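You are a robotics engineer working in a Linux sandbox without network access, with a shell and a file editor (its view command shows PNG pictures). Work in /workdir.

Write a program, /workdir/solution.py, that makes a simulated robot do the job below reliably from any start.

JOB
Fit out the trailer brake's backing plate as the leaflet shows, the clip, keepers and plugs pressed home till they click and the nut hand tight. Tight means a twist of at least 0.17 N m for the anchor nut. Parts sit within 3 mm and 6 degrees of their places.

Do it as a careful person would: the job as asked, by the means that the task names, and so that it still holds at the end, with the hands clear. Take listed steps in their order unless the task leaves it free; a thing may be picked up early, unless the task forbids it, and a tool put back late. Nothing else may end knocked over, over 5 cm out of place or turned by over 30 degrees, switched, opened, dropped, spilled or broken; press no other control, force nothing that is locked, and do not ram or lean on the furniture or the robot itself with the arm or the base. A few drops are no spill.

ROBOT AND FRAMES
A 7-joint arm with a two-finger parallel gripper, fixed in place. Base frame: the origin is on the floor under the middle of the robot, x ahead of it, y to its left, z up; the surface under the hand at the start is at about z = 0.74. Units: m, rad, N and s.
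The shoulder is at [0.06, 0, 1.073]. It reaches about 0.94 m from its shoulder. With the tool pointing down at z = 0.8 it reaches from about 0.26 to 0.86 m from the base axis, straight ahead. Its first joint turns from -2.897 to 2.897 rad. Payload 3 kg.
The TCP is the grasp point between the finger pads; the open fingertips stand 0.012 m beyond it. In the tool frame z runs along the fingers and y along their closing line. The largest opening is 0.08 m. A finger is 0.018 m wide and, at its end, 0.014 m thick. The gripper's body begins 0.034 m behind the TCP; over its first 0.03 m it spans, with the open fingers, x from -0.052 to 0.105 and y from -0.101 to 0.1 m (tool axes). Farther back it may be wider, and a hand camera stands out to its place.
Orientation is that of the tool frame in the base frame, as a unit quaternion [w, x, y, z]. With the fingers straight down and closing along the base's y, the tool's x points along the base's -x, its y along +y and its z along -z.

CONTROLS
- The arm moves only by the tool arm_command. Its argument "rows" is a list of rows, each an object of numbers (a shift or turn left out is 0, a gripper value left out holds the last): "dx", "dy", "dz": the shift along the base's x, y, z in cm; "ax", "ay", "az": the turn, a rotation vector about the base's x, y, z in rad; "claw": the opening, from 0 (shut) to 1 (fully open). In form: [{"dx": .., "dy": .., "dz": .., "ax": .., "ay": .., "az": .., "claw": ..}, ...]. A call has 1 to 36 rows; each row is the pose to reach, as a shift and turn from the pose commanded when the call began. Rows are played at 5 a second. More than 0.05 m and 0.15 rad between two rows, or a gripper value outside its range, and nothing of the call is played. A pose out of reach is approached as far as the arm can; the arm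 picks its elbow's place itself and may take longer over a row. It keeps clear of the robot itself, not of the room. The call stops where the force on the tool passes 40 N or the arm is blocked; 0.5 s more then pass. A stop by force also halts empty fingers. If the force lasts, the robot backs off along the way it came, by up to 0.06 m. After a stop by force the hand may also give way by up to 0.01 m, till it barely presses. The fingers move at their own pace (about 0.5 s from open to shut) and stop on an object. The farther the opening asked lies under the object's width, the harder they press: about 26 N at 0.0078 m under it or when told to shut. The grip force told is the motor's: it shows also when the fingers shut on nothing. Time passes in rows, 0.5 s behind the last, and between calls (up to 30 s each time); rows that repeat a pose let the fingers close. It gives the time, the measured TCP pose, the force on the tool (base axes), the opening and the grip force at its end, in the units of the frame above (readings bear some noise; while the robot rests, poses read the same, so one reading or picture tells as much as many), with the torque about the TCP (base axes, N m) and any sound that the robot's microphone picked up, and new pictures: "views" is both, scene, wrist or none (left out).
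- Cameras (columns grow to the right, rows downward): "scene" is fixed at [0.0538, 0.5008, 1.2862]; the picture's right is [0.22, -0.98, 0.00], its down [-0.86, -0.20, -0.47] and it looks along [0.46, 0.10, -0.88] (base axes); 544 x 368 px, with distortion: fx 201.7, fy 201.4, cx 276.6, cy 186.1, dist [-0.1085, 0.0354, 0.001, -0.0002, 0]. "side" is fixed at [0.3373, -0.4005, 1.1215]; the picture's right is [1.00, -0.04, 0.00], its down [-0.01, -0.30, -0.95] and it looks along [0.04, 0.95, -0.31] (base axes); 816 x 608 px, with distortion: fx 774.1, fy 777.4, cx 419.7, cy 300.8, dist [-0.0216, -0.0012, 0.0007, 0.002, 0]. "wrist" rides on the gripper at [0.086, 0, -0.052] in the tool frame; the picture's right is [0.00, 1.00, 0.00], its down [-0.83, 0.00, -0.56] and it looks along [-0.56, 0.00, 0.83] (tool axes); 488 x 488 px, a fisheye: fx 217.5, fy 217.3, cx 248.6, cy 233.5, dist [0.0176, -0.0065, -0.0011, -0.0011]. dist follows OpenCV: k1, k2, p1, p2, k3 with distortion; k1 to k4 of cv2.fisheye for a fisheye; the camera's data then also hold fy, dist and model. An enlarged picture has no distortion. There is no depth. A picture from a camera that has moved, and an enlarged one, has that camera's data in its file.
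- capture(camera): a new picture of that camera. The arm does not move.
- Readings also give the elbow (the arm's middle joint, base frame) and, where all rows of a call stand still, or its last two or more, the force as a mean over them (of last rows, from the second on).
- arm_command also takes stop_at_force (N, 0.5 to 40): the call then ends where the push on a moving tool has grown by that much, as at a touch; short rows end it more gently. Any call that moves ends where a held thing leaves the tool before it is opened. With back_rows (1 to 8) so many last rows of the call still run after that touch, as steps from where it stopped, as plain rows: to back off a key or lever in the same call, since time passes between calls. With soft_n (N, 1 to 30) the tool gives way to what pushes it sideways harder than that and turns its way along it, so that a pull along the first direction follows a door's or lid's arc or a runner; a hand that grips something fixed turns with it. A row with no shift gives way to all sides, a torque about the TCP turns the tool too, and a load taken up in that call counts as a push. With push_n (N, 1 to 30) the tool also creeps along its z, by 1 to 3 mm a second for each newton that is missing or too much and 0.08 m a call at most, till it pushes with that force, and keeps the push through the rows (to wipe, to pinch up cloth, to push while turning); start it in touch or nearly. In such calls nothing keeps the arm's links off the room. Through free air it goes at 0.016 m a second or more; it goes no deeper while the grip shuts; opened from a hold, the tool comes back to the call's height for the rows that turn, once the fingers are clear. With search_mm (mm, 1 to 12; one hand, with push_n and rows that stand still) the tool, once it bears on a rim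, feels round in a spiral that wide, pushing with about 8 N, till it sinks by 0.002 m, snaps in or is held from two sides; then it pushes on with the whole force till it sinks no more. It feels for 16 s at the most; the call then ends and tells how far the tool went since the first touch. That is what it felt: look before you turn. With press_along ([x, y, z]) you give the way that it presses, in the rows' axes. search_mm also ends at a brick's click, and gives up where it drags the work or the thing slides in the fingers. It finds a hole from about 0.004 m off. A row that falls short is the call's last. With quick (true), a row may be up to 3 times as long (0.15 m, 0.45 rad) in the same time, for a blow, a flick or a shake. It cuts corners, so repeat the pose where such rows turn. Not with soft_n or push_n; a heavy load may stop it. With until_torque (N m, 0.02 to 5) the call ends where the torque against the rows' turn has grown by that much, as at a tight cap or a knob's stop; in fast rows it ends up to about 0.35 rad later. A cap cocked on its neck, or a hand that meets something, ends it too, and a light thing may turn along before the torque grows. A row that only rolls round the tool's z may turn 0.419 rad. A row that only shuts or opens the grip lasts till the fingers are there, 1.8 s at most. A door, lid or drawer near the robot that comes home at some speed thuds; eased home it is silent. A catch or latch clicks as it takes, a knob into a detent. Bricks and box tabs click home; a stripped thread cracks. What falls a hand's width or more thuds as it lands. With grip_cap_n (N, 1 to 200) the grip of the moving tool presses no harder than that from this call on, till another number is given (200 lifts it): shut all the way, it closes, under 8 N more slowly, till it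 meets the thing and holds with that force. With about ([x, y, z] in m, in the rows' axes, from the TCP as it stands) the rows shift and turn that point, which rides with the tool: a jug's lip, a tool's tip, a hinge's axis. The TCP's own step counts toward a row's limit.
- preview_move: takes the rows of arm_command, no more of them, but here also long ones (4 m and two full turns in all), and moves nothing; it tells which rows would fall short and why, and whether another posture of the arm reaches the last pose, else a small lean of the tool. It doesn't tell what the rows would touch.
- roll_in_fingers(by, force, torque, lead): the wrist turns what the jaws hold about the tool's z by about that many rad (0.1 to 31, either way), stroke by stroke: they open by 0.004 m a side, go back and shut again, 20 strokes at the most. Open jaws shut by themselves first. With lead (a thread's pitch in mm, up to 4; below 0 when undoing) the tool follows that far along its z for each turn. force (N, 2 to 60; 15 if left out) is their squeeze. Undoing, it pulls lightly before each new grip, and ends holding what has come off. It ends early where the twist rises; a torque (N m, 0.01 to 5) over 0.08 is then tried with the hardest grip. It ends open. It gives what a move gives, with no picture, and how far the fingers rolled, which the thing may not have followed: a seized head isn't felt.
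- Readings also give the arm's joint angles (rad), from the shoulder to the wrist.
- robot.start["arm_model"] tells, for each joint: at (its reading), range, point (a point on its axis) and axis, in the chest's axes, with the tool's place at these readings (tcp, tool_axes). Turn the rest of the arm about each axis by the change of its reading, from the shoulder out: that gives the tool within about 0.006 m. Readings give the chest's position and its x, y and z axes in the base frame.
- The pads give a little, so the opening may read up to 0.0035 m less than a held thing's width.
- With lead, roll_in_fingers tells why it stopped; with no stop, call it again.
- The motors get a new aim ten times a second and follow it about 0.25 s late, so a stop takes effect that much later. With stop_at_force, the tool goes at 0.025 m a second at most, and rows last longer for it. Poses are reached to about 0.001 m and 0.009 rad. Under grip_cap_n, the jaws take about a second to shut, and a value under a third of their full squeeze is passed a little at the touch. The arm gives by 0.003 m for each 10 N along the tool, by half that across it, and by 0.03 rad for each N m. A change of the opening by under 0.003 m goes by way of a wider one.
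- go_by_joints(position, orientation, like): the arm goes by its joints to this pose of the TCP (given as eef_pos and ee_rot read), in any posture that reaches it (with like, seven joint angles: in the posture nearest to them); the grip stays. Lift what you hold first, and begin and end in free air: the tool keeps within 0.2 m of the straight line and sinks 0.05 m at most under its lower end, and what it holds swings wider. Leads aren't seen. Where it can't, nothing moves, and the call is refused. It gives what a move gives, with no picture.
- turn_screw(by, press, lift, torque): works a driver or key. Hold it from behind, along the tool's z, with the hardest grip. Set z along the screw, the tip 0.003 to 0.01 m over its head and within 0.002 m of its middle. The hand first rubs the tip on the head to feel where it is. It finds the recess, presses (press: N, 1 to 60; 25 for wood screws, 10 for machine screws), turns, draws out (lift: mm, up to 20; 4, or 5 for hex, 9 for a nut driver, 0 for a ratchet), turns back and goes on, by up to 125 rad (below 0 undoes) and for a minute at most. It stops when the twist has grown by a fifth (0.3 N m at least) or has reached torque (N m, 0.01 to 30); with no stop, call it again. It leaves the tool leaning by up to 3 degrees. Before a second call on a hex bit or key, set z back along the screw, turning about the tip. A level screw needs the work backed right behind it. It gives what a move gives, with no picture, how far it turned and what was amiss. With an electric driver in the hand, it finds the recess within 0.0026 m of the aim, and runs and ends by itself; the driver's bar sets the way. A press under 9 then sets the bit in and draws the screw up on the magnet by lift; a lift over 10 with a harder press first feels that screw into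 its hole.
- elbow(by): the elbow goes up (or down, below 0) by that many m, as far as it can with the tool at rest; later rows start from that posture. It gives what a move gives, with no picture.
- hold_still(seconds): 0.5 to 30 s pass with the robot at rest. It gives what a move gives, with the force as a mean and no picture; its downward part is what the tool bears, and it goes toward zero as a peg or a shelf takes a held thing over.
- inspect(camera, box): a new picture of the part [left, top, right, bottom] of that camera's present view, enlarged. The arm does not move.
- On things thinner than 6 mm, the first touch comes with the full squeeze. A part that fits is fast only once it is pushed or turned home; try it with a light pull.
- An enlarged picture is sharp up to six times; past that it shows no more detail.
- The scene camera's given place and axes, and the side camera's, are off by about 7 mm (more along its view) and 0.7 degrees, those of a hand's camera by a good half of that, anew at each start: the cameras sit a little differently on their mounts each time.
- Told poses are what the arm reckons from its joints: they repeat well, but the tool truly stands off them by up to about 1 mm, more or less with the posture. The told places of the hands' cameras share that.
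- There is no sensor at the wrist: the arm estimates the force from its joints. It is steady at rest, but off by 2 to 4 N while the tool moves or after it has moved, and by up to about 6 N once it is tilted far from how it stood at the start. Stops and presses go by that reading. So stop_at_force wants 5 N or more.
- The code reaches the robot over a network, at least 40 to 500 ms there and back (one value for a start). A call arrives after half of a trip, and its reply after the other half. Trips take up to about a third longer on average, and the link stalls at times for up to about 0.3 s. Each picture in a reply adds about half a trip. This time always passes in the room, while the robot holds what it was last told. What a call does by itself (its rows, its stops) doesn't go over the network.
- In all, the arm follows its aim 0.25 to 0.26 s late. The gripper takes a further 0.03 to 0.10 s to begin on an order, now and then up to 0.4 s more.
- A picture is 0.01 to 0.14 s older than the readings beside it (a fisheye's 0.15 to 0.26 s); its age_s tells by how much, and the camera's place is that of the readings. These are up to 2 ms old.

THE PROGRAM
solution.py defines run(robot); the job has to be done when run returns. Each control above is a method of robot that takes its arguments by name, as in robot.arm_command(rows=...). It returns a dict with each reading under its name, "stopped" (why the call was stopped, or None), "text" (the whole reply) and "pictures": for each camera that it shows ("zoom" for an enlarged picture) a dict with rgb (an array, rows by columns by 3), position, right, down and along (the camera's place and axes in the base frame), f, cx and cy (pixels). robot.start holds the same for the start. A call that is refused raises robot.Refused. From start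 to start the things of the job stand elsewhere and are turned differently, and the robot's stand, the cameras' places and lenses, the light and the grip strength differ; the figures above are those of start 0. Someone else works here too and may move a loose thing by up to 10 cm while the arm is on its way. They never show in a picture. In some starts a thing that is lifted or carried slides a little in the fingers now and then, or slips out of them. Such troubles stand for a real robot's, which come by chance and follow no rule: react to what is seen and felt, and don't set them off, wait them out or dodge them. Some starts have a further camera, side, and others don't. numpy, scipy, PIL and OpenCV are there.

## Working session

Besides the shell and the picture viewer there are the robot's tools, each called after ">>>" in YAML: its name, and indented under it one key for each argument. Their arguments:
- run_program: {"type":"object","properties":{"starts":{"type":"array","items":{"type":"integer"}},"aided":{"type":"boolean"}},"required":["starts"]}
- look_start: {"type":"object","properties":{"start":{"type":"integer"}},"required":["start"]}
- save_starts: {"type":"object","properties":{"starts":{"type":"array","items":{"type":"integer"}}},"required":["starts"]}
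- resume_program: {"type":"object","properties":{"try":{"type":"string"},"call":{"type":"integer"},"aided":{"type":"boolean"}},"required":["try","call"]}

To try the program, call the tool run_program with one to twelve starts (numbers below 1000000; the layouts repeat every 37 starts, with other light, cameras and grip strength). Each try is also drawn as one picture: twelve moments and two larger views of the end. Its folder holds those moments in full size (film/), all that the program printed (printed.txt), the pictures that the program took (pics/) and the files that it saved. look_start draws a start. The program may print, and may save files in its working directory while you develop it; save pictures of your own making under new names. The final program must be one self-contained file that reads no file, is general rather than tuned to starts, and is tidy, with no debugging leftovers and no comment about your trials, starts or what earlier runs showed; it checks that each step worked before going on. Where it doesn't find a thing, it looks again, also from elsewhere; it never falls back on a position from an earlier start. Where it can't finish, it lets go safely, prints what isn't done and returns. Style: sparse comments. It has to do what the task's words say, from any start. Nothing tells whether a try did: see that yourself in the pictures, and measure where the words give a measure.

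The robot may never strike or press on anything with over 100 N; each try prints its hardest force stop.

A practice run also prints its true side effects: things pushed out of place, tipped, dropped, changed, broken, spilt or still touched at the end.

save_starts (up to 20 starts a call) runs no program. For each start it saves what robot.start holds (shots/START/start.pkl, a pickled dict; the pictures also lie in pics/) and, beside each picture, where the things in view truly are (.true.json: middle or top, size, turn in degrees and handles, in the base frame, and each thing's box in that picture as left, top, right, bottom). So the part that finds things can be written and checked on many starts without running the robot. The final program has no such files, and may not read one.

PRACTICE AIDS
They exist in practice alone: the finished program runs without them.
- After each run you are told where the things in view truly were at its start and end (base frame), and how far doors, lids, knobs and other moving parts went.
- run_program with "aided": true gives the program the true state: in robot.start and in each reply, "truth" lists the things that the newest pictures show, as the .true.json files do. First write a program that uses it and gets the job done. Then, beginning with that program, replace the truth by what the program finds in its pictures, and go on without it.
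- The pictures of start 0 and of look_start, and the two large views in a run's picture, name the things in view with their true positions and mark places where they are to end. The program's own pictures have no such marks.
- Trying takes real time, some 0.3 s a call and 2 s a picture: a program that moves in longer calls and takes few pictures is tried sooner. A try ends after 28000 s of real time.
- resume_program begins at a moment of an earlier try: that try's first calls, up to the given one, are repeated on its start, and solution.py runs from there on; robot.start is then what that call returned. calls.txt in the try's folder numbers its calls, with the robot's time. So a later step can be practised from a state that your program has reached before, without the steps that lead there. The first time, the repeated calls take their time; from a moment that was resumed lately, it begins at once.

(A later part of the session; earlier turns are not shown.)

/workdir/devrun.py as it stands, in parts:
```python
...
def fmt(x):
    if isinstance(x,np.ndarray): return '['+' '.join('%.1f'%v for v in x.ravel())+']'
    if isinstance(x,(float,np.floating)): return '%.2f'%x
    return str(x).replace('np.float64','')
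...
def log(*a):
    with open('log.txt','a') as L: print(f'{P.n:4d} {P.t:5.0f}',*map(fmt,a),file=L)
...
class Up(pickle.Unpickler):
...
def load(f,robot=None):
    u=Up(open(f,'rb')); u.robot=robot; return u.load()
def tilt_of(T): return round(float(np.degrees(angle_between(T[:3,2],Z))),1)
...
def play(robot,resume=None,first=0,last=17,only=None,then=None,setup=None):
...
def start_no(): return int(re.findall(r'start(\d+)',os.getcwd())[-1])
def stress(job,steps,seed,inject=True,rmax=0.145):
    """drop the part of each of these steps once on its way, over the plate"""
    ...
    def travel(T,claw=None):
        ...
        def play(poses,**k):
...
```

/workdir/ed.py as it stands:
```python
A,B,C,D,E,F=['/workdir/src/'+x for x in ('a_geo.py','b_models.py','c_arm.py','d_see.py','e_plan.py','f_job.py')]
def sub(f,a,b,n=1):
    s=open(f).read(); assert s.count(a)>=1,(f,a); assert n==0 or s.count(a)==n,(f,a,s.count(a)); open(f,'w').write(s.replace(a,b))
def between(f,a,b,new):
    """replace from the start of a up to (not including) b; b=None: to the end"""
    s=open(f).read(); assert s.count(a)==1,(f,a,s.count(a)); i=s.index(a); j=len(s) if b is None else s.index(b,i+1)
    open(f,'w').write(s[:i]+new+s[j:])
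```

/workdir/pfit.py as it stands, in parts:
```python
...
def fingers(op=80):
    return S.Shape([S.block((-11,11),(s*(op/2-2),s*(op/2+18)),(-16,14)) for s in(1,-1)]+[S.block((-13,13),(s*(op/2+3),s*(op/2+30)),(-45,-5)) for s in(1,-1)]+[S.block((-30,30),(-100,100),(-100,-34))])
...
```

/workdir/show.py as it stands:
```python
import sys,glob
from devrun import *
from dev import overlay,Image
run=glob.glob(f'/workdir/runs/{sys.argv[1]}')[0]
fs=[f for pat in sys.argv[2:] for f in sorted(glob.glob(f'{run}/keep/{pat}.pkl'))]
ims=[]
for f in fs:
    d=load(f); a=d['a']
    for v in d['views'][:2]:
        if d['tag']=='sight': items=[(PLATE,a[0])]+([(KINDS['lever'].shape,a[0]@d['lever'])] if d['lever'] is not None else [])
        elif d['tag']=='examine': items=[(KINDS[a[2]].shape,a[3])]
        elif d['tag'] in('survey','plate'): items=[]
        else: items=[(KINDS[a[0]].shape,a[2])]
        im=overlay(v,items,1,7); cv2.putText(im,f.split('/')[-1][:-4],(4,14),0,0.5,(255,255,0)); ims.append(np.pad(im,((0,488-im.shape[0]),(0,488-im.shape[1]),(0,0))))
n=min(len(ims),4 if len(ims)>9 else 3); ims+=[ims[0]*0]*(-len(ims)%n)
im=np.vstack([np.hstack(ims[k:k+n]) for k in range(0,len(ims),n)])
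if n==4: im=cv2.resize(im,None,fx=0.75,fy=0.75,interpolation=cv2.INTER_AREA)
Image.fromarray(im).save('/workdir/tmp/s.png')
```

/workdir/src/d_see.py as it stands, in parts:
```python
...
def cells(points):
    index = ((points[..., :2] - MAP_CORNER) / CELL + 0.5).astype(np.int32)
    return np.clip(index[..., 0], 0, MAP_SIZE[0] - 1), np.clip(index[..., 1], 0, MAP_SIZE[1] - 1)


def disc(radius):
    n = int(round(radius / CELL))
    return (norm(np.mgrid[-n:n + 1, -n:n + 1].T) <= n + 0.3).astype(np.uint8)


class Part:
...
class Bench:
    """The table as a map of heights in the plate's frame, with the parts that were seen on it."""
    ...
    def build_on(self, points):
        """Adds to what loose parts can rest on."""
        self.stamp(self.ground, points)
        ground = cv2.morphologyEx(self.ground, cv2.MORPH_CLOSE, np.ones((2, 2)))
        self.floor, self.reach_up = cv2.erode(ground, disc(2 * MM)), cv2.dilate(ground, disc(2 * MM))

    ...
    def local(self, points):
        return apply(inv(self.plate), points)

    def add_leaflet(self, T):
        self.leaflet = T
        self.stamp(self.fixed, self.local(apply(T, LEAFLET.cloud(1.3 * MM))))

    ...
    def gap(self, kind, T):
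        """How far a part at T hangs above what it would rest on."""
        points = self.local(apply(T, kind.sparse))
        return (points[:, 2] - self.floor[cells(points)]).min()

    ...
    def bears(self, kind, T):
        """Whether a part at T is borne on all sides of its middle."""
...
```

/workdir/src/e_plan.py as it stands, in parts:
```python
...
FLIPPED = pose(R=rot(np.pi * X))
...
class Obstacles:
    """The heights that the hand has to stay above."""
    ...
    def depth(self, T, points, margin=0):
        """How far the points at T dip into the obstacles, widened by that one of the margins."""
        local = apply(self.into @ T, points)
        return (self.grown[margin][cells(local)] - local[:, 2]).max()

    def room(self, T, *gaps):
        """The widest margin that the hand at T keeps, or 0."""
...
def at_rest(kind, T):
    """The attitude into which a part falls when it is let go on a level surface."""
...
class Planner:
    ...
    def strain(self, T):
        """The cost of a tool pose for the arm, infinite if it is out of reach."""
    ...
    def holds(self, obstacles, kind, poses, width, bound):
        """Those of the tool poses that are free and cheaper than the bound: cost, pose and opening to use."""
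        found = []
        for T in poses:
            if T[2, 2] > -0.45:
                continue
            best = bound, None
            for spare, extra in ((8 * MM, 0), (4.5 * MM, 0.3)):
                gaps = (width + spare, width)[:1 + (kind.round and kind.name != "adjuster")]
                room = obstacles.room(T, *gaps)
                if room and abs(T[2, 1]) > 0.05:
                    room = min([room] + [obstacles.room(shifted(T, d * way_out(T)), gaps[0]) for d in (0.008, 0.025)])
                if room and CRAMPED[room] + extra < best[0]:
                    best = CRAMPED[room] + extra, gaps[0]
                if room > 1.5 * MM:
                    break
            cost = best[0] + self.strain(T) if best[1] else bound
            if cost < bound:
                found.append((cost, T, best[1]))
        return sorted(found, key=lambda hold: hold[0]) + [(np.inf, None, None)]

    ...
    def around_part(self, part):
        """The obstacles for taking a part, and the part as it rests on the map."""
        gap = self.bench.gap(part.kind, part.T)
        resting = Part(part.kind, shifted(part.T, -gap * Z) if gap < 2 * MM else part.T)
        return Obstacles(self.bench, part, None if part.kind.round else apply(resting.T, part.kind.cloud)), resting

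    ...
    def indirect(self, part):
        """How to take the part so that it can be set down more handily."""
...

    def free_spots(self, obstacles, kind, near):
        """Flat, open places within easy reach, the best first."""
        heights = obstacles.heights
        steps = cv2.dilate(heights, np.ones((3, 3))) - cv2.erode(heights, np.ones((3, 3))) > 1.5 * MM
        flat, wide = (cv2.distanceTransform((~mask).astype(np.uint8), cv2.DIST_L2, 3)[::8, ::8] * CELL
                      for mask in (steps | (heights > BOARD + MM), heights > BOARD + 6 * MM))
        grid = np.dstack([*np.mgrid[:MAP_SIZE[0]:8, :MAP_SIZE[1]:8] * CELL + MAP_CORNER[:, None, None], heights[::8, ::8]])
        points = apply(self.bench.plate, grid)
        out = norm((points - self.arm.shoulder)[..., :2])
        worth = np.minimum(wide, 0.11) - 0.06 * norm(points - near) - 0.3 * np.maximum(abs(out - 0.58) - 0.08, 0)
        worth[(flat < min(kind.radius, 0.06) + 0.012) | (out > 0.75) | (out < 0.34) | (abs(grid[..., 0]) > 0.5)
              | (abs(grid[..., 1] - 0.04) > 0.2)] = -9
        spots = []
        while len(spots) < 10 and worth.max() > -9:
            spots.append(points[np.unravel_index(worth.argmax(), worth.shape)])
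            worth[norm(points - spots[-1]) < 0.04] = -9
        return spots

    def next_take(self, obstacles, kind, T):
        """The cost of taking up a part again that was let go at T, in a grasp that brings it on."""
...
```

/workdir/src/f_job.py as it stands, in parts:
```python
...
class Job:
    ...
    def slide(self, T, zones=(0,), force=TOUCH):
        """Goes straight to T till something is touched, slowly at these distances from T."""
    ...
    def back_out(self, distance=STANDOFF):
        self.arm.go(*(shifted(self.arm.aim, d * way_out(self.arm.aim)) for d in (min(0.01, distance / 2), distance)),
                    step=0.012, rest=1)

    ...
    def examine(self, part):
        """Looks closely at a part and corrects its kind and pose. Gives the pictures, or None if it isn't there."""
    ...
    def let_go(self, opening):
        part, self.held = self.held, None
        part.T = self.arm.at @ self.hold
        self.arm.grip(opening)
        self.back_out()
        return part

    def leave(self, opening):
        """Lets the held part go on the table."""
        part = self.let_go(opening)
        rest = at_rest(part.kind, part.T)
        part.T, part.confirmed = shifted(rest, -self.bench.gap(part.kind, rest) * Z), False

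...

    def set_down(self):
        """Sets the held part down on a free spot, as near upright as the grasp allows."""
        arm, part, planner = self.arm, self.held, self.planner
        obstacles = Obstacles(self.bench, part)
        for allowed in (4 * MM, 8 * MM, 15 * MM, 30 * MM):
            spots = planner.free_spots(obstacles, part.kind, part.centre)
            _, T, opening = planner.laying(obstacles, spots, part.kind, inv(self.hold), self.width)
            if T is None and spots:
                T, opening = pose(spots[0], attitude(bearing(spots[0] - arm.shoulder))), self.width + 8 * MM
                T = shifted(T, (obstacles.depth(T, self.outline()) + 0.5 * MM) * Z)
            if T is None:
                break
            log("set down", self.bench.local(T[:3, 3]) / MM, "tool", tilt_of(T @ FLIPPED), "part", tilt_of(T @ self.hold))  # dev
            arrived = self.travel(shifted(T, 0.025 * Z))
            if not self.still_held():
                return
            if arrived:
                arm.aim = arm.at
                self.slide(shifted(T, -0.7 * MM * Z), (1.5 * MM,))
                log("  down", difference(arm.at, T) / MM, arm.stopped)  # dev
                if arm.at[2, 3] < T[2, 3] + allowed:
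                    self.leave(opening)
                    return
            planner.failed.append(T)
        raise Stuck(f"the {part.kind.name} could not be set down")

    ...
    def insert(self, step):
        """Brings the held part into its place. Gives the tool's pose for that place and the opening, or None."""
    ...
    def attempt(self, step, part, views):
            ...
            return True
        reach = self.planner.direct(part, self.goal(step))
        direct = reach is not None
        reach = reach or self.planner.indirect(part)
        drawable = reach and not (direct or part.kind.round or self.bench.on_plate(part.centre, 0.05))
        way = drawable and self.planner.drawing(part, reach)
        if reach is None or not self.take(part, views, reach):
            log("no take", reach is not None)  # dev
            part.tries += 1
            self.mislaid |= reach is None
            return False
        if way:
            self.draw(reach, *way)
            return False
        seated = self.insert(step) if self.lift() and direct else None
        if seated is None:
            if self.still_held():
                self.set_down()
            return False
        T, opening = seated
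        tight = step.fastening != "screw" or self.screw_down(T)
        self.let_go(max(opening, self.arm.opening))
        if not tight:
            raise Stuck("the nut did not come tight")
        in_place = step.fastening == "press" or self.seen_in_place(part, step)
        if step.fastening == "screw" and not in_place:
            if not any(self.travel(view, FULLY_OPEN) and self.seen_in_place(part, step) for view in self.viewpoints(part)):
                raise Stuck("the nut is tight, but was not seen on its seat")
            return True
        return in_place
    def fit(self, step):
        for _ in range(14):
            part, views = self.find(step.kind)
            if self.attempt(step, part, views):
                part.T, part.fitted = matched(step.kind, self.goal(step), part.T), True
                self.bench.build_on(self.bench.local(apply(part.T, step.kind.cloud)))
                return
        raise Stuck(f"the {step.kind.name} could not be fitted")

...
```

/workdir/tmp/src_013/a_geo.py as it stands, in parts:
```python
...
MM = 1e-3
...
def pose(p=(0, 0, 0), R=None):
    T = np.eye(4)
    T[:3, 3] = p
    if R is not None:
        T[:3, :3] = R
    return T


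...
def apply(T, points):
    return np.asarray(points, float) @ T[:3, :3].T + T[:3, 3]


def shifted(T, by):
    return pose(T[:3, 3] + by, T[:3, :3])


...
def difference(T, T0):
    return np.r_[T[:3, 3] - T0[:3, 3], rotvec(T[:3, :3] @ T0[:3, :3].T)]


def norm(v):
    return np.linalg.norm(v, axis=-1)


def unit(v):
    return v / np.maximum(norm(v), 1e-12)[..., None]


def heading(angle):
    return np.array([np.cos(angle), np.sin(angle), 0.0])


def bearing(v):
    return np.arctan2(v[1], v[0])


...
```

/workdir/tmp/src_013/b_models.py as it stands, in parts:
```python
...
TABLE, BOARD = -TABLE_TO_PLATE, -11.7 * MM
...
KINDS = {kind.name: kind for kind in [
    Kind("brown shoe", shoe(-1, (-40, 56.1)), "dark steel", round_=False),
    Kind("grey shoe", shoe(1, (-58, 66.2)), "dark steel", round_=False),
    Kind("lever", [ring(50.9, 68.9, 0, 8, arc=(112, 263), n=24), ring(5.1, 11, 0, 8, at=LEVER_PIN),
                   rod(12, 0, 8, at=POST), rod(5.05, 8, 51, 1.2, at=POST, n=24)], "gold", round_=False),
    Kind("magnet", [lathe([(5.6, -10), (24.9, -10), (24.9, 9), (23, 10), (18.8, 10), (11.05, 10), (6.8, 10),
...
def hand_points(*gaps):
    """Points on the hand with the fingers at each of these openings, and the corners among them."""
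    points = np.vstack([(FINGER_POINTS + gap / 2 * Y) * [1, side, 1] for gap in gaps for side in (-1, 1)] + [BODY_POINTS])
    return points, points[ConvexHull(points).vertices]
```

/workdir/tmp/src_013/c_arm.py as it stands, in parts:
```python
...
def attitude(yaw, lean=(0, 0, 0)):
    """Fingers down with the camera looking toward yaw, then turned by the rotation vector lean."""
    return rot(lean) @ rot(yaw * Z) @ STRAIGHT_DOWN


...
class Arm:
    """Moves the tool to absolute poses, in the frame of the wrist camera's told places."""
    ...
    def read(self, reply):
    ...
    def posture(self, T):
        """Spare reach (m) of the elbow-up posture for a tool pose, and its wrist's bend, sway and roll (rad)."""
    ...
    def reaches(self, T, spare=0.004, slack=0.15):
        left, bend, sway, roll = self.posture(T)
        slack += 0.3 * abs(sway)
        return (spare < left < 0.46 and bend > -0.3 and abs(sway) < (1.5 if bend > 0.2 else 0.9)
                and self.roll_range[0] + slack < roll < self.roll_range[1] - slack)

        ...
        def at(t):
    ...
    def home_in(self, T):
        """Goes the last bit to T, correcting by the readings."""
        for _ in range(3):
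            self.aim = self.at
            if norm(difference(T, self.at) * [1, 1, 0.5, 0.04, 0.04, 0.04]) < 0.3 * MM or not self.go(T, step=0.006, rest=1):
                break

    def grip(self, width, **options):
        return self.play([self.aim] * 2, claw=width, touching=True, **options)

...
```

```bash
cd /workdir; OMP_NUM_THREADS=1 python3 show.py 014_start2 0379_examine '020*_examine' '021*_pregrasp' '024*_pregrasp'; ls runs/014_start2/keep | sed -n 30,50p | tr '\n' ' '
```

```text
0142_examine.pkl 0144_pregrasp.pkl 0149_inhand.pkl 0151_inhand.pkl 0152_sight.pkl 0157_check.pkl 0161_examine.pkl 0163_pregrasp.pkl 0168_inhand.pkl 0170_inhand.pkl 0171_sight.pkl 0184_examine.pkl 0186_pregrasp.pkl 0191_inhand.pkl 0193_inhand.pkl 0194_sight.pkl 0207_examine.pkl 0209_pregrasp.pkl 0236_survey.pkl 0240_examine.pkl 0242_pregrasp.pkl 
```

View /workdir/tmp/s.png

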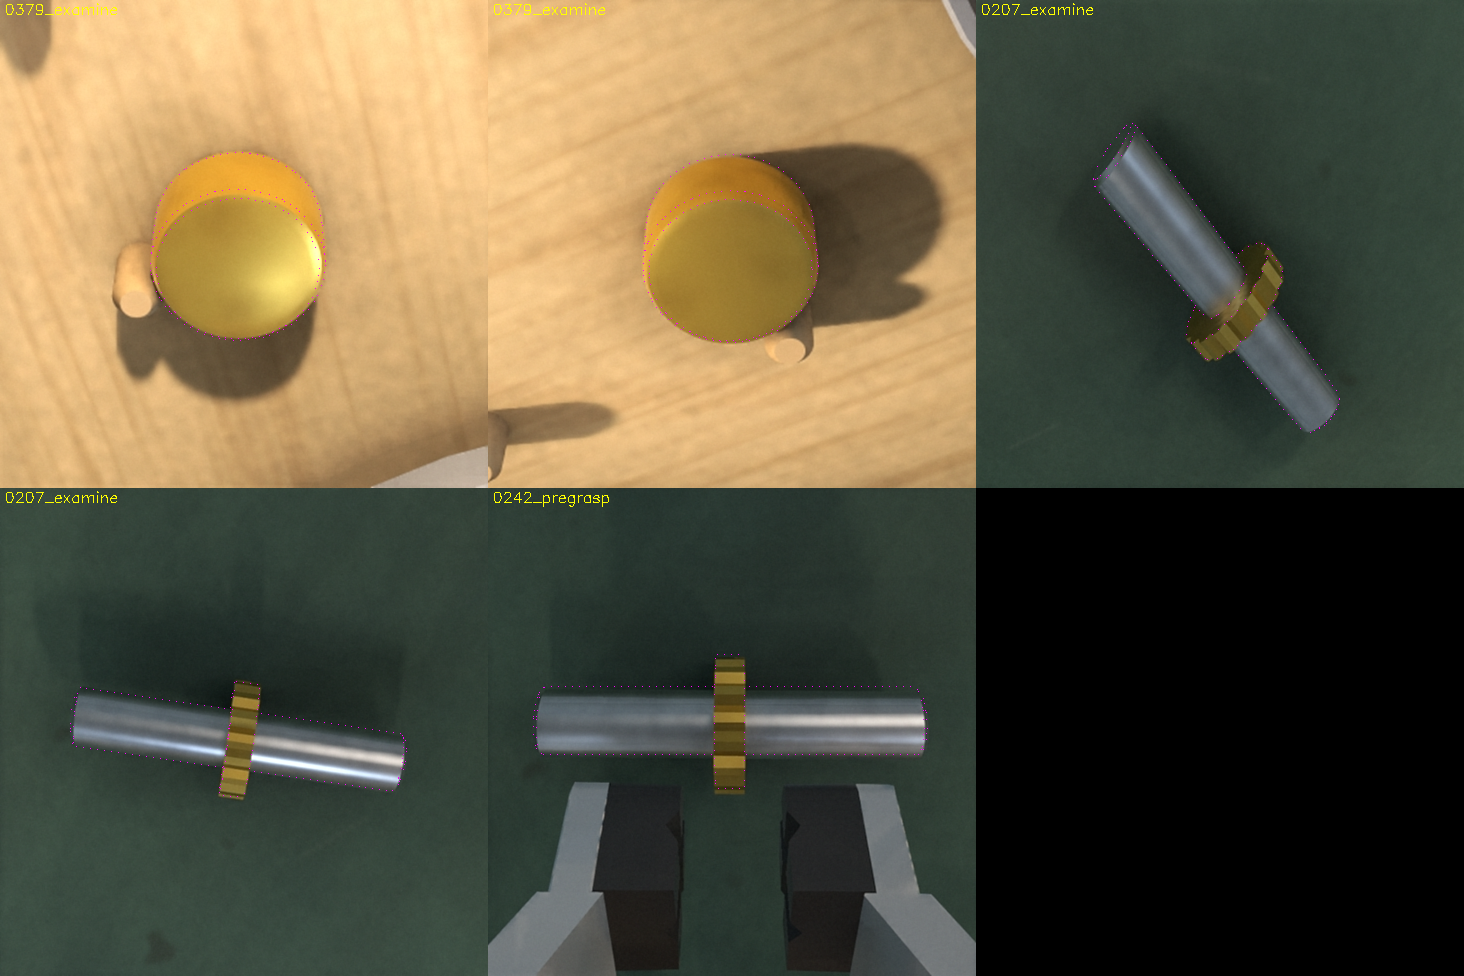

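```bash
cd /workdir; python3 - <<'E'
import glob,re
rows=[]
for f in sorted(glob.glob('runs/014*/calls.log')):
    prev=None
    for l in open(f):
        m=re.match(r"(\d+) ([\d.]+) arm_command (\{.*?\}) \[.*?\] \[(.*?)\] ([\d.]+) ([\d.]+) ",l)
        if not m:
            m2=re.match(r"(\d+) ([\d.]+)",l); 
            if prev: prev=(float(m2[2]),)+prev[1:]
            continue
        t,o,g=float(m[2]),float(m[5]),float(m[6])
        if prev and m[3]=="{'rows': 2}" and prev[2]>5 and g<5: rows.append((round((o-prev[1])*1e3,1),round(t-prev[0],1),round(prev[1]*1e3,1),prev[2],f[14:-10],m[1],'STOP' if 'stopped' in l else ''))
        prev=(t,o,g)
rows.sort()
for r in rows[:22]: print(r)
print(len(rows)); print([r for r in rows if r[-1]])
import collections
for lo,hi in((0,5.6),(5.6,7.5),(7.5,20)): print(lo,hi,collections.Counter(r[1] for r in rows if lo<=r[0]<hi))
E
sed -n '60,70p' runs/014_start9/calls.log | cut -c1-200;  awk '/== 1 /,/== 2 /' runs/014_start9/log.txt | cut -c1-170; awk '/== 9 /,/== 11 /' runs/014_start6/log.txt | cut -c1-170
```

```text
(5.8, 1.2, 20.7, 36.0, '1', '195', '')
(5.9, 1.3, 19.6, 29.2, '12', '54', '')
(5.9, 1.4, 19.5, 30.8, '7', '53', '')
(5.9, 1.9, 21.0, 31.4, '7', '327', '')
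(6.0, 1.2, 19.5, 24.9, '10', '54', '')
(6.0, 1.2, 19.7, 24.9, '5', '53', '')
(6.0, 1.2, 20.9, 23.9, '19', '198', '')
(6.0, 1.7, 19.6, 23.7, '19', '54', '')
(6.0, 1.8, 20.7, 42.1, '2', '332', '')
(6.0, 2.2, 19.6, 25.5, '14', '53', '')
(6.1, 1.1, 20.5, 45.3, '9', '213', '')
(6.1, 1.4, 19.5, 27.5, '6', '53', '')
(6.6, 1.2, 8.2, 35.7, '1', '172', '')
(6.8, 1.0, 7.8, 25.2, '5', '195', '')
(6.8, 1.3, 7.8, 28.8, '12', '172', '')
(6.8, 1.4, 7.8, 29.1, '12', '151', '')
(6.8, 1.4, 8.0, 29.1, '12', '136', '')
(6.9, 0.9, 19.4, 45.1, '9', '68', 'STOP')
(6.9, 1.2, 8.1, 42.6, '2', '155', '')
(6.9, 1.2, 19.4, 45.5, '9', '48', '')
(6.9, 1.3, 8.1, 24.9, '10', '173', '')
(6.9, 1.4, 7.8, 42.3, '2', '136', '')
226
[(6.9, 0.9, 19.4, 45.1, '9', '68', 'STOP'), (11.2, 1.3, 21.0, 27.4, '6', '268', 'STOP')]
0 5.6 Counter()
5.6 7.5 Counter({1.2: 15, 1.4: 9, 1.3: 6, 1.8: 3, 1.5: 2, 1.9: 1, 1.7: 1, 2.2: 1, 1.1: 1, 1.0: 1, 0.9: 1, 1.6: 1, 2.3: 1, 2.1: 1})
7.5 20 Counter({1.2: 51, 1.3: 37, 1.4: 31, 1.5: 15, 1.0: 13, 1.8: 12, 1.1: 12, 1.6: 5, 1.7: 3, 1.9: 2, 2.0: 1})
60 101.40 inspect {'camera': 'wrist'}
61 106.40 arm_command {'rows': 18} [340.1 373.5 805.4] [-2.5 0.4 -2.4] 0.0194 45.4 [1.14, 0.32, -0.19, 2.49, 0.19, 0.36, -0.26] ['cmd', '[346.6 -278.7 -10.6]', 'err', '[-0.3 0.3 -0.5]']
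62 106.40 inspect {'camera': 'wrist'}
63 106.40 capture {'camera': 'wrist'}
64 108.60 arm_command {'rows': 2} [341.2 373.5 801.0] [-1.0 0.1 -1.0] 0.0194 45.4 [1.14, 0.33, -0.18, 2.48, 0.19, 0.35, -0.27] ['cmd', '[0.3 -0.1 -4.3]', 'err', '[0.8 0.1 -0.1]']
65 109.70 arm_command {'rows': 2} [339.7 372.6 801.4] [-1.5 0.2 -2.1] 0.0194 45.1 [1.14, 0.33, -0.18, 2.49, 0.2, 0.35, -0.26] ['cmd', '[-0.8 -0.2 0.2]', 'err', '[-0.7 -0.7 0.2]']
66 110.70 arm_command {'rows': 2} [339.9 373.5 800.6] [-1.2 -1.1 -2.3] 0.0194 44.6 [1.13, 0.33, -0.18, 2.48, 0.2, 0.35, -0.27] ['cmd', '[0.7 0.7 -0.2]', 'err', '[-0.5 0.2 -0.6]']
67 115.40 arm_command {'rows': 20, 'stop_at_force': 7} [341.0 373.6 774.4] [-2.4 -1.1 0.4] 0.0194 45.1 [1.1, 0.41, -0.14, 2.46, 0.23, 0.29, -0.3] ['cmd', '[0.5 -0.2 -27.5]', 'err', '[0.6 0.3 1.3]']
68 116.30 arm_command {'rows': 2} [341.0 373.5 773.9] [-0.5 -0.5 1.2] 0.0263 0.1 [1.11, 0.41, -0.14, 2.46, 0.22, 0.28, -0.29] ['cmd', '[0.0 0.0 0.0]', 'err', '[0.0 -0.1 -0.5]', 'stopped in row 1: the 
69 118.40 arm_command {'rows': 7} [341.4 373.3 818.7] [-1.9 -0.3 -1.1] 0.0263 0.0 [1.14, 0.28, -0.19, 2.49, 0.16, 0.38, -0.24] ['cmd', '[0.3 -0.2 45.0]', 'err', '[0.1 -0.0 -0.2]']
70 118.40 inspect {'camera': 'wrist'}
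  70   118 ===== 1 green spring cpu 15.78
  74   125 examine green spring [('green spring', (0.77))] moved [-0.2 -0.4 0.1] tilt 0.00 gap 0.08
  76   127 pregrasp 0.70 shift [-0.6 -0.2 -0.9] astray 0.28 tool tilt 0.00 hold [-0.0 0.0 7.5] open 29.80
  79   132 gripped [0.3 0.3 0.1 1.5 3.0 -1.8] 20.50 21.80 [1.2 0.6 -0.6]
  81   135 in hand 0.80 [-0.1 0.0 -0.4 0.1 -6.3 0.0] 20.50
  83   139 in hand 0.77 [-0.0 -0.0 -0.0 0.0 -1.1 -0.0] 20.50
  84   139 sight [-0.3 -0.3 0.1 1.3 -0.4 -0.6] post [0.1 -60.0 0.0]
  87   143 aligned [0.1 -0.5 -0.9 -5.0 6.7 -1.1] early 0
  88   148 inserted [-0.1 0.5 0.5 -4.7 -1.3 -1.1] stopped in row 22: the force on the tool changed by as much as was asked; the commanded pose now lies on the row's line,
  91   151 check 0.53 0.89 [-0.6 0.1 0.1 -0.0 0.2 0.0]
  91   151 ===== 2 magnet cpu 17.60
 227   454 ===== 9 seat cpu 35.10
 231   463 examine seat [('seat', (0.76)), ('nut', (0.32))] moved [0.3 0.4 0.2] tilt 0.00 gap 0.28
 233   466 pregrasp 0.80 shift [0.0 -0.4 -0.2] astray 0.45 tool tilt 0.00 hold [-0.0 0.0 10.6] open 29.90
 236   473 gripped [-0.7 0.1 -0.3 -2.0 2.3 -4.3] 21.00 21.90 [-0.1 -0.1 3.2]
 238   476 in hand 0.85 [-0.1 0.3 -0.8 -0.2 -17.8 -0.0] 21.00
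 240   480 in hand 0.77 [-0.0 -0.0 -0.0 -0.0 -3.3 0.0] 21.00
 241   480 sight [0.5 0.1 -0.1 -0.2 -0.0 0.7]
 244   486 aligned [-0.6 1.1 -0.1 -0.2 -1.3 0.6] early 0.00
 245   490 inserted [0.1 0.2 1.2 -0.2 -1.3 0.6] None [-0.9 0.6 1.4]
 248   494 check 0.44 0.95 [0.2 0.4 0.2 1.2 1.8 -0.0]
 248   494 ===== 10 seat cpu 37.19
 252   503 examine seat [('seat', (0.78)), ('nut', (0.35))] moved [0.6 0.3 -0.1] tilt 0.00 gap -0.08
 254   506 pregrasp 0.72 shift [0.2 -0.1 0.1] astray 0.13 tool tilt 0.00 hold [0.0 -0.0 10.6] open 29.90
 257   513 gripped [0.3 -0.0 -0.4 -5.0 2.4 0.3] 21.00 21.90 [-0.5 -1.0 2.4]
 259   516 in hand 0.80 [-0.1 0.3 -0.5 -0.0 -3.2 0.0] 21.00
 262   526 in hand 0.77 [0.0 -0.1 0.0 -0.1 0.8 -0.0] 21.00
 263   526 sight [0.2 -0.1 -0.0 -0.5 0.8 2.4]
 266   532 aligned [0.2 0.0 0.5 -7.4 0.9 -4.2] early 0
 267   536 inserted [-0.1 -0.2 0.7 -0.2 -2.5 -4.2] None [-0.7 0.1 4.1]
 270   540 check 0.38 0.93 [0.5 -0.2 0.4 -1.0 -1.3 0.0]
 270   540 ===== 11 red spring cpu 39.35
```

```bash
cd /workdir; cat > solution.py <<'E'
import sys; sys.path.insert(0,'/workdir')
import devrun
from devrun import *
def test(job):
    arm,b=job.arm,job.bench; n=start_no()
    for name,way in (('keeper',0),('seat',-1.57),('washer',0),('red spring',0),('nut',0),('clip',3.14),('green spring',3.14),('plug',0)):
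        ps=[p for p in b.parts if p.kind.name==name and norm((p.centre-arm.shoulder)[:2])<0.78]
        if not ps: continue
        p=ps[0]
        if not job.examine(p): continue
        c0=p.centre; top=apply(p.T,p.kind.cloud)[:,2].max(); ob=Obstacles(b,p)
        d=b.plate[:3,:3]@heading(way)*(0.007 if name in('seat','washer') else 0.02)
        Ts=[pose(np.r_[c0[:2],top+FINGERTIP],attitude(y)) for y in np.arange(0,6.28,0.3)]
        Ts=[T for T in Ts if arm.reaches(T) and ob.room(T,0) and ob.room(shifted(T,d),0)]
        if not Ts: log('no room',name); continue
        T=min(Ts,key=lambda T:abs(arm.posture(T)[3]-arm.roll))
        job.travel(shifted(T,0.02*Z),0); arm.aim=arm.at
        if n==2: job.slide(shifted(T,-3*MM*Z),(3*MM,),6)
        else: job.slide(shifted(T,-1.2*MM*Z),(3*MM,),9)
        log('touch',name,tilt_of(p.T),difference(arm.at,T)/MM,difference(arm.aim,T)[:3]/MM,arm.force,str(arm.stopped)[:30])
        job.slide(shifted(arm.aim,d),(),15)
        log('slid',difference(arm.at,T)/MM,arm.force,str(arm.stopped)[:30],'want',d/MM)
        job.back_out(); p.T=shifted(p.T,d*0.7)
        if job.examine(p): log('RESULT',name,(p.centre-c0)/MM,'want',d/MM,tilt_of(p.T))
def run(robot): play(robot,last=0,then=test)
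E
```

```text
(no output)
```

>>> run_program:
  starts: [2,11]

```text
start 2: the program ran to its end; ended at 258 s after 133 calls; force stops 0; side effects: none; picture: runs/015_start2/film.png
truly, at the start (base frame, m): curved magnet lever middle [0.471, 0.473, 0.782], turned -45.0 degrees; short green spring middle [0.286, 0.408, 0.755], turned -43.0 degrees; round brake magnet middle [0.279, 0.603, 0.756], turned 73.0 degrees; brown lined brake shoe middle [0.384, 0.541, 0.769], turned -45.0 degrees; grey lined brake shoe middle [0.796, 0.115, 0.769], turned -45.0 degrees; star wheel adjuster middle [0.916, -0.036, 0.754], turned -138.0 degrees; spring seat middle [0.766, 0.267, 0.76], turned -45.0 degrees; red hold down spring middle [0.674, 0.039, 0.76], turned 52.0 degrees; spring seat middle [0.799, 0.233, 0.76], turned -45.0 degrees; red hold down spring middle [0.68, 0.145, 0.76], turned -43.0 degrees; wide anchor washer middle [0.601, 0.099, 0.759], turned -45.0 degrees; white magnet clip middle [0.332, 0.372, 0.756], turned 180.0 degrees; gold spring keeper middle [0.729, 0.378, 0.746], turned 35.0 degrees; rubber blanking plug middle [0.649, -0.044, 0.749], turned 21.0 degrees; gold spring keeper middle [0.718, 0.216, 0.754], turned 120.0 degrees; rubber blanking plug middle [0.748, -0.076, 0.758], turned -135.0 degrees
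truly, at the end (base frame, m): curved magnet lever middle [0.471, 0.473, 0.782], turned -45.0 degrees; short green spring middle [0.274, 0.421, 0.755], turned -43.0 degrees; round brake magnet middle [0.279, 0.603, 0.756], turned 73.0 degrees; brown lined brake shoe middle [0.384, 0.541, 0.769], turned -45.0 degrees; grey lined brake shoe middle [0.796, 0.115, 0.769], turned -45.0 degrees; star wheel adjuster middle [0.916, -0.036, 0.754], turned -138.0 degrees; spring seat middle [0.766, 0.267, 0.76], turned -45.0 degrees; red hold down spring middle [0.674, 0.039, 0.76], turned 52.0 degrees; spring seat middle [0.794, 0.228, 0.76], turned -45.0 degrees; red hold down spring middle [0.693, 0.132, 0.76], turned -43.0 degrees; wide anchor washer middle [0.606, 0.095, 0.759], turned -45.0 degrees; white magnet clip middle [0.328, 0.378, 0.756], turned 179.0 degrees; gold spring keeper middle [0.729, 0.378, 0.746], turned 35.0 degrees; rubber blanking plug middle [0.649, -0.044, 0.749], turned 21.0 degrees; gold spring keeper middle [0.719, 0.216, 0.755], turned 120.0 degrees; rubber blanking plug middle [0.759, -0.087, 0.751], turned -135.0 degrees

start 11: the program ran to its end; ended at 237 s after 120 calls; force stops 0; side effects: none; picture: runs/015_start11/film.png
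truly, at the start (base frame, m): curved magnet lever middle [0.471, 0.473, 0.782], turned -45.0 degrees; short green spring middle [0.226, 0.386, 0.751], turned 97.0 degrees; round brake magnet middle [0.301, 0.437, 0.759], turned 19.0 degrees; brown lined brake shoe middle [0.363, 0.658, 0.766], turned 33.0 degrees; grey lined brake shoe middle [0.796, 0.115, 0.769], turned -45.0 degrees; star wheel adjuster middle [0.696, -0.057, 0.763], turned -54.0 degrees; spring seat middle [0.766, 0.267, 0.76], turned -45.0 degrees; red hold down spring middle [0.88, 0.071, 0.76], turned -46.0 degrees; spring seat middle [0.799, 0.233, 0.76], turned -45.0 degrees; red hold down spring middle [0.704, 0.148, 0.76], turned -140.0 degrees; wide anchor washer middle [0.601, 0.099, 0.759], turned -45.0 degrees; white magnet clip middle [0.274, 0.57, 0.756], turned -24.0 degrees; gold spring keeper middle [0.617, 0.033, 0.754], turned -143.0 degrees; rubber blanking plug middle [0.772, 0.338, 0.749], turned 171.0 degrees; gold spring keeper middle [0.703, 0.421, 0.746], turned 126.0 degrees; rubber blanking plug middle [0.496, 0.094, 0.751], turned 128.0 degrees
truly, at the end (base frame, m): curved magnet lever middle [0.471, 0.473, 0.782], turned -45.0 degrees; short green spring middle [0.22, 0.387, 0.75], turned 98.0 degrees; round brake magnet middle [0.301, 0.437, 0.759], turned 19.0 degrees; brown lined brake shoe middle [0.363, 0.658, 0.766], turned 33.0 degrees; grey lined brake shoe middle [0.796, 0.115, 0.769], turned -45.0 degrees; star wheel adjuster middle [0.696, -0.057, 0.763], turned -54.0 degrees; spring seat middle [0.766, 0.267, 0.76], turned -45.0 degrees; red hold down spring middle [0.88, 0.071, 0.76], turned -46.0 degrees; spring seat middle [0.795, 0.23,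 0.76], turned -45.0 degrees; red hold down spring middle [0.714, 0.14, 0.76], turned -140.0 degrees; wide anchor washer middle [0.605, 0.095, 0.759], turned -45.0 degrees; white magnet clip middle [0.263, 0.582, 0.749], turned 45.0 degrees; gold spring keeper middle [0.617, 0.033, 0.754], turned -143.0 degrees; rubber blanking plug middle [0.772, 0.338, 0.749], turned 171.0 degrees; gold spring keeper middle [0.704, 0.421, 0.746], turned 126.0 degrees; rubber blanking plug middle [0.501, 0.088, 0.751], turned -50.0 degrees
```

```bash
cd /workdir; for s in 2 11; do grep -E "touch|slid|RESULT|no room|Error" runs/015_start$s/log.txt | cut -c11-170; done
```

```text
 touch keeper 0.00 [-0.5 -0.3 -0.7 -0.1 2.2 -1.2] [-0.5 -0.3 -0.7] [-0.6 -1.2 1.7] stopped in row 11: the force o
 slid [14.0 -14.3 -0.5 -0.1 2.2 -1.2] [0.1 0.1 1.8] None want [14.1 -14.1 -0.0]
 touch seat 0.00 [0.4 0.4 -1.0 -1.7 0.7 -0.9] [0.0 0.0 -3.0] [-1.1 1.1 4.0] None
 slid [-4.8 -5.0 -1.0 -0.6 -0.9 -0.9] [0.0 2.6 3.3] None want [-4.9 -5.0 0.0]
 RESULT seat [-4.6 -4.6 -0.1] want [-4.9 -5.0 0.0] 0.00
 touch washer 0.00 [0.1 0.1 -0.8 -2.0 0.2 -2.1] [0.0 0.0 -3.0] [-1.3 0.1 4.7] None
 slid [5.0 -3.7 -0.9 -0.5 1.6 -2.1] [-1.7 2.0 5.0] None want [4.9 -4.9 -0.0]
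 RESULT washer [4.7 -3.9 0.0] want [4.9 -4.9 -0.0] 0.40
 touch red spring 0.00 [0.2 0.7 -1.6 -0.2 1.4 -0.6] [0.0 0.0 -3.0] [-1.5 0.9 3.7] None
 slid [13.7 -12.6 -1.6 1.2 2.8 2.2] [-1.7 4.0 6.8] None want [14.1 -14.1 -0.0]
 RESULT red spring [13.8 -12.9 -0.0] want [14.1 -14.1 -0.0] 0.00
 touch nut 27.70 [-0.1 0.0 -1.4 2.5 -1.4 2.3] [0.0 0.0 -3.0] [-0.1 -0.5 3.0] None
 slid [13.7 -13.5 -3.3 2.5 -1.4 2.3] [-0.3 -0.8 -0.3] None want [14.1 -14.1 -0.0]
 RESULT nut [2.0 -5.2 -4.5] want [14.1 -14.1 -0.0] 0.00
 touch clip 0.00 [0.1 -0.2 -1.6 -4.4 2.2 -0.8] [0.0 0.0 -3.0] [-1.1 -1.4 2.3] None
 slid [-14.2 14.1 -1.6 -5.1 0.3 -0.8] [1.3 -0.8 4.6] None want [-14.1 14.2 0.0]
 RESULT clip [-4.7 5.4 -0.3] want [-14.1 14.2 0.0] 0.00
 touch green spring 0.00 [0.6 0.2 -1.4 -1.3 3.6 -0.7] [0.0 0.0 -3.0] [0.6 0.9 3.6] None
 slid [-13.8 14.7 -1.5 -0.6 0.8 -3.4] [2.6 -1.9 6.7] None want [-14.1 14.2 0.0]
 RESULT green spring [-11.8 13.2 0.3] want [-14.1 14.2 0.0] 0.00
 touch plug 0.00 [0.5 -0.1 -1.4 4.2 -3.4 1.8] [0.0 0.0 -3.0] [-0.3 0.5 1.8] None
 slid [15.2 -14.8 -1.6 4.8 -5.3 1.8] [0.8 -0.6 4.1] None want [14.1 -14.1 -0.0]
 RESULT plug [10.4 -10.4 -8.1] want [14.1 -14.1 -0.0] 90.00
 touch keeper 0.00 [-0.0 0.7 0.7 -1.0 0.0 1.2] [0.0 0.0 -1.2] [0.3 -1.7 4.2] None
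 slid [2.9 -2.3 0.8 -1.0 0.0 -1.6] [1.0 -1.7 2.8] stopped in row 3: the force on want [14.1 -14.1 -0.0]
 RESULT keeper [1.2 -0.6 0.1] want [14.1 -14.1 -0.0] 0.00
 touch seat 0.00 [0.3 0.6 0.8 1.8 -0.3 -3.2] [0.0 0.0 -1.2] [1.3 -1.2 4.1] None
 slid [-4.7 -4.0 0.8 1.8 -0.3 -3.2] [4.0 1.8 3.6] None want [-4.9 -5.0 -0.0]
 RESULT seat [-4.1 -3.7 -0.0] want [-4.9 -5.0 -0.0] 0.70
 touch washer 0.00 [0.3 0.4 1.1 -2.3 -3.4 1.8] [0.0 0.0 -1.2] [0.1 -0.4 4.8] None
 slid [5.3 -4.0 1.0 -0.9 -2.0 3.2] [0.8 0.5 3.7] None want [5.0 -4.9 -0.0]
 RESULT washer [3.9 -3.9 0.2] want [5.0 -4.9 -0.0] 0.00
 touch red spring 0.00 [0.8 0.2 0.5 -0.7 -1.9 -6.5] [0.0 0.0 -1.2] [-1.5 -0.9 5.8] None
 slid [14.0 -14.1 0.4 -0.7 -1.9 -6.5] [-0.2 -1.0 5.4] None want [14.1 -14.1 -0.0]
 RESULT red spring [9.5 -8.7 -0.2] want [14.1 -14.1 -0.0] 0.00
 touch clip 0.00 [0.3 0.5 0.5 0.7 -3.5 4.4] [0.0 0.0 -1.2] [0.5 -0.5 4.8] None
 slid [-14.3 15.2 0.2 -1.7 -5.0 4.4] [3.1 0.9 3.7] None want [-14.1 14.2 0.0]
 RESULT clip [-11.5 11.7 -7.1] want [-14.1 14.2 0.0] 90.00
 touch green spring 36.60 [0.1 -0.0 1.3 -3.3 -4.5 -0.9] [0.0 0.0 -1.2] [2.3 -1.3 6.3] None
 slid [-14.5 14.3 -0.4 -4.0 -1.7 -2.7] [2.8 -1.6 2.0] None want [-14.1 14.2 0.0]
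 RESULT green spring [-7.1 1.1 -1.0] want [-14.1 14.2 0.0] 25.90
 touch plug 90.00 [-0.1 -0.1 0.1 3.0 3.3 1.2] [0.0 0.0 -1.2] [0.6 0.7 3.8] None
 slid [14.4 -14.8 1.3 3.5 6.0 2.8] [-1.6 -0.8 5.7] None want [14.1 -14.1 -0.0]
 RESULT plug [4.5 -5.6 0.5] want [14.1 -14.1 -0.0] 90.00
```

```bash
cd /workdir; cat > /tmp/e1.py <<'E'
from ed import *
sub(E,"((8 * MM, 0), (4.5 * MM, 0.3))","((8 * MM, 0), (5.5 * MM, 0.3))")
sub(F,"        self.arm.grip(opening)\n        self.back_out()\n        return part","        self.arm.grip(max(opening, self.arm.opening + 6.3 * MM * (self.arm.squeeze > 5)))\n        self.back_out()\n        return part")
sub(F,"self.let_go(max(opening, self.arm.opening))","self.let_go(opening)")
sub(E,'''    def free_spots(self''','''    def freer_places(self, obstacles, part):
        """The shifts that would leave a part easier to grasp, each with its cost."""
        kind, floor, shifts = part.kind, cv2.erode(obstacles.heights, disc(2 * MM)), []
        upright = part.T @ FLIPPED if kind.round and part.T[2, 2] < 0 else part.T
        for way in np.arange(16) * np.pi / 8:
            for far in np.arange(1, 13) * 5 * MM:
                there = shifted(part.T, far * heading(way))
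                points = self.bench.local(apply(there, kind.sparse))
                drop = (points[:, 2] - floor[cells(points)]).min()
                if drop < -1 * MM or floor[cells(points)].min() < TABLE - MM:
                    break
                if round(far / MM) in (10, 20, 30, 45, 60):
                    unsure = 40 * drop + 0.5 * (not self.bench.bears(kind, shifted(there, -drop * Z)))
                    cost = self.next_take(obstacles, kind, shifted(upright, far * heading(way)))
                    shifts.append((cost + unsure + (8 * far if cost < 2.5 else 0.5 - 8 * far), far * heading(way)))
        return sorted(shifts, key=lambda shift: shift[0])

    def touches(self, obstacles, part, shift):
        """Poses in which the shut fingers can move a part along, from behind or by pressing on it, with their costs."""
        body, ahead = apply(part.T, part.kind.sparse), unit(shift)
        low, high = body[:, 2].min(), body[:, 2].max()
        summit, hand = body[body[:, 2] > high - 0.5 * MM].mean(0), hand_points(0)[0]
        offsets = [0 * X] + [0.6 * part.kind.radius * heading(a) for a in np.arange(8) * np.pi / 4] * int(abs(part.T[2, 2]) > 0.99)
        for turn, lean in itertools.product(range(0, 360, 30), [0 * X] + [0.3 * heading(a) for a in np.arange(6) * np.pi / 3]):
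            R = attitude(bearing(ahead) + np.radians(turn), lean)
            tips = hand @ R.T
            foot = tips[tips[:, 2] < tips[:, 2].min() + 0.3 * MM].mean(0)
            places = [(0.3 + 0.7 * (high - low > 8 * MM) + 20 * norm(offset), summit + offset, 0) for offset in offsets]
            if turn % 90 == 0:
                behind = ((part.centre - body) @ ahead).max() + ((tips - foot)[tips[:, 2] < foot[2] + high - low] @ ahead).max()
                places.append((0, np.r_[(part.centre - (behind + 3 * MM) * ahead)[:2], low + 1.2 * MM], high - low - 3 * MM))
            for cost, place, leeway in places:
                T = pose(place - foot, R)
                rise = -np.inf
                for t in np.linspace(0, 1, 5):
                    if rise < leeway - MM:
                        rise = max(rise, obstacles.depth(shifted(T, t * (shift + 3 * MM * ahead)), hand, 1))
                if rise < leeway - MM and self.arm.reaches(shifted(T, shift)):
                    T = shifted(T, max(0, rise + 1.2 * MM) * Z * (leeway > 0))
                    yield cost + self.strain(T) + norm(lean), T, leeway == 0

    def shoving(self, part):
        """How to shove a part that can't be grasped: the tool's pose, whether it presses on top, and the shift."""
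        obstacles, resting = self.around_part(part)
        best = np.inf, None
        for cost, shift in self.freer_places(obstacles, resting)[:25]:
            if cost < best[0]:
                for effort, T, pressing in self.touches(obstacles, resting, shift):
                    best = min(best, (cost + effort, (T, pressing, shift)), key=lambda option: option[0])
        return best[1]

    def free_spots(self''')
sub(F,'''    def set_down(self):''','''    def shove(self, part):
        """Moves a part that can't be grasped to a freer place, with the shut fingers."""
        arm, plan = self.arm, self.planner.shoving(part)
        log("nudge", plan and (plan[1], self.bench.plate[:3, :3].T @ plan[2] / MM, tilt_of(plan[0] @ FLIPPED)))  # dev
        if plan is None:
            return
        T, pressing, shift = plan
        self.planner.failed.append(T)
        if self.travel(shifted(T, 0.025 * Z), 0):
            arm.home_in(shifted(T, 0.02 * Z))
            self.slide(shifted(T, -2.5 * MM * pressing * Z), (2.5 * MM * pressing,), 9)
            log("nudge down", difference(arm.at, T) / MM, arm.stopped)  # dev
            if arm.at[2, 3] < T[2, 3] + 2.5 * MM:
                self.slide(shifted(arm.aim, shift + 3 * MM * unit(shift)), (), 15)
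                log("nudge along", difference(arm.at, T) / MM, arm.stopped)  # dev
                part.T = shifted(part.T, unit(shift) * max(0, unit(shift) @ (arm.at[:3, 3] - T[:3, 3]) - 3 * MM))
                part.T, part.confirmed = shifted(part.T, -max(0, self.bench.gap(part.kind, part.T)) * Z), False
            self.back_out()

    def set_down(self):''')
sub(F,'''            part.tries += 1
            self.mislaid |= reach is None
''','''            part.tries += 1
            if reach is None and part.tries == 1:
                self.mislaid = True
            elif reach is None:
                self.shove(part)
''')
E
PYTHONPATH=. python3 /tmp/e1.py; cat > t19.py <<'E'
import sys,glob
from devrun import *
class R:
    def __init__(s): s.start=pickle.load(open('shots/0/start.pkl','rb'))
for run in sys.argv[1:]:
  run=glob.glob('/workdir/runs/'+run)[0]; seen=set(); L=open(run+'/log.txt').read().splitlines()
  for l in L:
    if 'no take False' not in l: continue
    n=int(l.split()[0]); f=f'{run}/keep/{n:04d}_examine.pkl'
    if not os.path.exists(f): continue
    d=load(f); a=d['a']; b=Bench(d['plate']); b.parts=d['parts']; b.add_leaflet(d['leaflet'])
    p=Part(KINDS[a[2]],a[3]); key=(a[2],tuple(np.round(b.local(p.centre)[:2]/0.02)))
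    if key in seen: continue
    seen.add(key)
    for q in b.parts:
        if q.fitted: b.build_on(b.local(apply(q.T,q.kind.cloud)))
    b.parts.append(p); arm=Arm(R()); arm.shoulder=load(run+'/state/00.pkl')['arm']['shoulder']; pl=Planner(arm,b)
    t=time.time(); plan=pl.shoving(p)
    print(run[14:],n,a[2],fmt(b.local(p.centre)/MM),tilt_of(p.T),plan and (plan[1],fmt(b.plate[:3,:3].T@plan[2]/MM),tilt_of(plan[0]@FLIPPED),fmt(b.local(plan[0][:3,3])/MM)),'%.0fs'%(time.time()-t))
    if plan:
        p.T=at_rest(p.kind,shifted(p.T,plan[2])); p.T=shifted(p.T,-b.gap(p.kind,p.T)*Z); print('    then',fmt(b.local(p.centre)/MM),b.bears(p.kind,p.T),pl.indirect(p) is not None)
E
OMP_NUM_THREADS=1 python3 t19.py 014_start2 013_start4 013_start8
```

```text
014_start2 379 keeper [169.6 41.1 -6.6] 0.0 (np.False_, '[-20.0 -0.0 -0.0]', 0.0, '[197.5 41.1 9.0]') 6s
    then [149.6 41.1 -6.3] True True
013_start4 390 seat [73.5 65.8 25.0] 0.0 (True, '[-7.7 -18.5 0.0]', 0.0, '[73.4 65.8 39.0]') 4s
    then [65.8 47.4 24.3] True True
013_start4 1156 washer [88.3 -30.3 24.1] 0.0 (True, '[-18.5 7.7 -0.0]', 0.0, '[88.2 -30.1 36.8]') 3s
    then [69.8 -22.6 23.2] True True
013_start4 1232 washer [87.3 -30.0 24.1] 0.0 (np.False_, '[14.1 -14.2 0.0]', 0.0, '[59.9 -2.5 34.8]') 2s
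    then [101.4 -44.1 40.6] True True
013_start8 852 washer [40.2 48.7 16.5] 41.5 (np.False_, '[9.2 3.8 0.0]', 0.0, '[7.8 35.2 13.3]') 1s
    then [49.4 52.5 23.2] True True
```

```bash
cd /workdir; cat > /tmp/e1.py <<'E'
from ed import *
sub(E,"kind, floor, shifts = part.kind, cv2.erode(obstacles.heights, disc(2 * MM)), []","kind, floor, shifts = part.kind, cv2.erode(obstacles.grown[0], disc(3 * MM)), []")
sub(E,"""                points = self.bench.local(apply(there, kind.sparse))
                drop""","""                points = self.bench.local(apply(there, kind.cloud))
                drop""")
E
PYTHONPATH=. python3 /tmp/e1.py; OMP_NUM_THREADS=1 python3 t19.py 014_start2 013_start4 013_start8
```

```text
014_start2 379 keeper [169.6 41.1 -6.6] 0.0 (np.False_, '[-20.0 -0.0 -0.0]', 0.0, '[197.5 41.1 9.0]') 6s
    then [149.6 41.1 -6.3] True True
013_start4 390 seat [73.5 65.8 25.0] 0.0 (True, '[-7.1 -7.1 -0.0]', 0.0, '[73.4 65.8 39.0]') 4s
    then [66.4 58.8 24.3] True True
013_start4 1156 washer [88.3 -30.3 24.1] 0.0 (True, '[-18.5 7.7 -0.0]', 0.0, '[88.2 -30.1 36.8]') 2s
    then [69.8 -22.6 23.2] True True
013_start4 1232 washer [87.3 -30.0 24.1] 0.0 (True, '[-20.0 0.0 -0.0]', 0.0, '[87.2 -29.8 36.8]') 3s
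    then [67.3 -29.9 23.2] True True
013_start8 852 washer [40.2 48.7 16.5] 41.5 (np.False_, '[-10.0 -0.0 -0.0]', 0.0, '[73.7 48.7 34.8]') 1s
    then [30.2 48.7 21.3] True True
```

```bash
cd /workdir; cat > solution.py <<'E'
import sys; sys.path.insert(0,'/workdir')
import devrun
from devrun import *
def run(robot):
    n=start_no()
    if n==2: return play(robot,last=16)
    steps=[k for k in range(16) if (k+n)%2==0 or k==15]
    play(robot,last=16,setup=lambda j:stress(j,steps,n))
E
sed -i "s/for _ in range(14):/for _ in range(12):/" src/f_job.py
```

```text
(no output)
```

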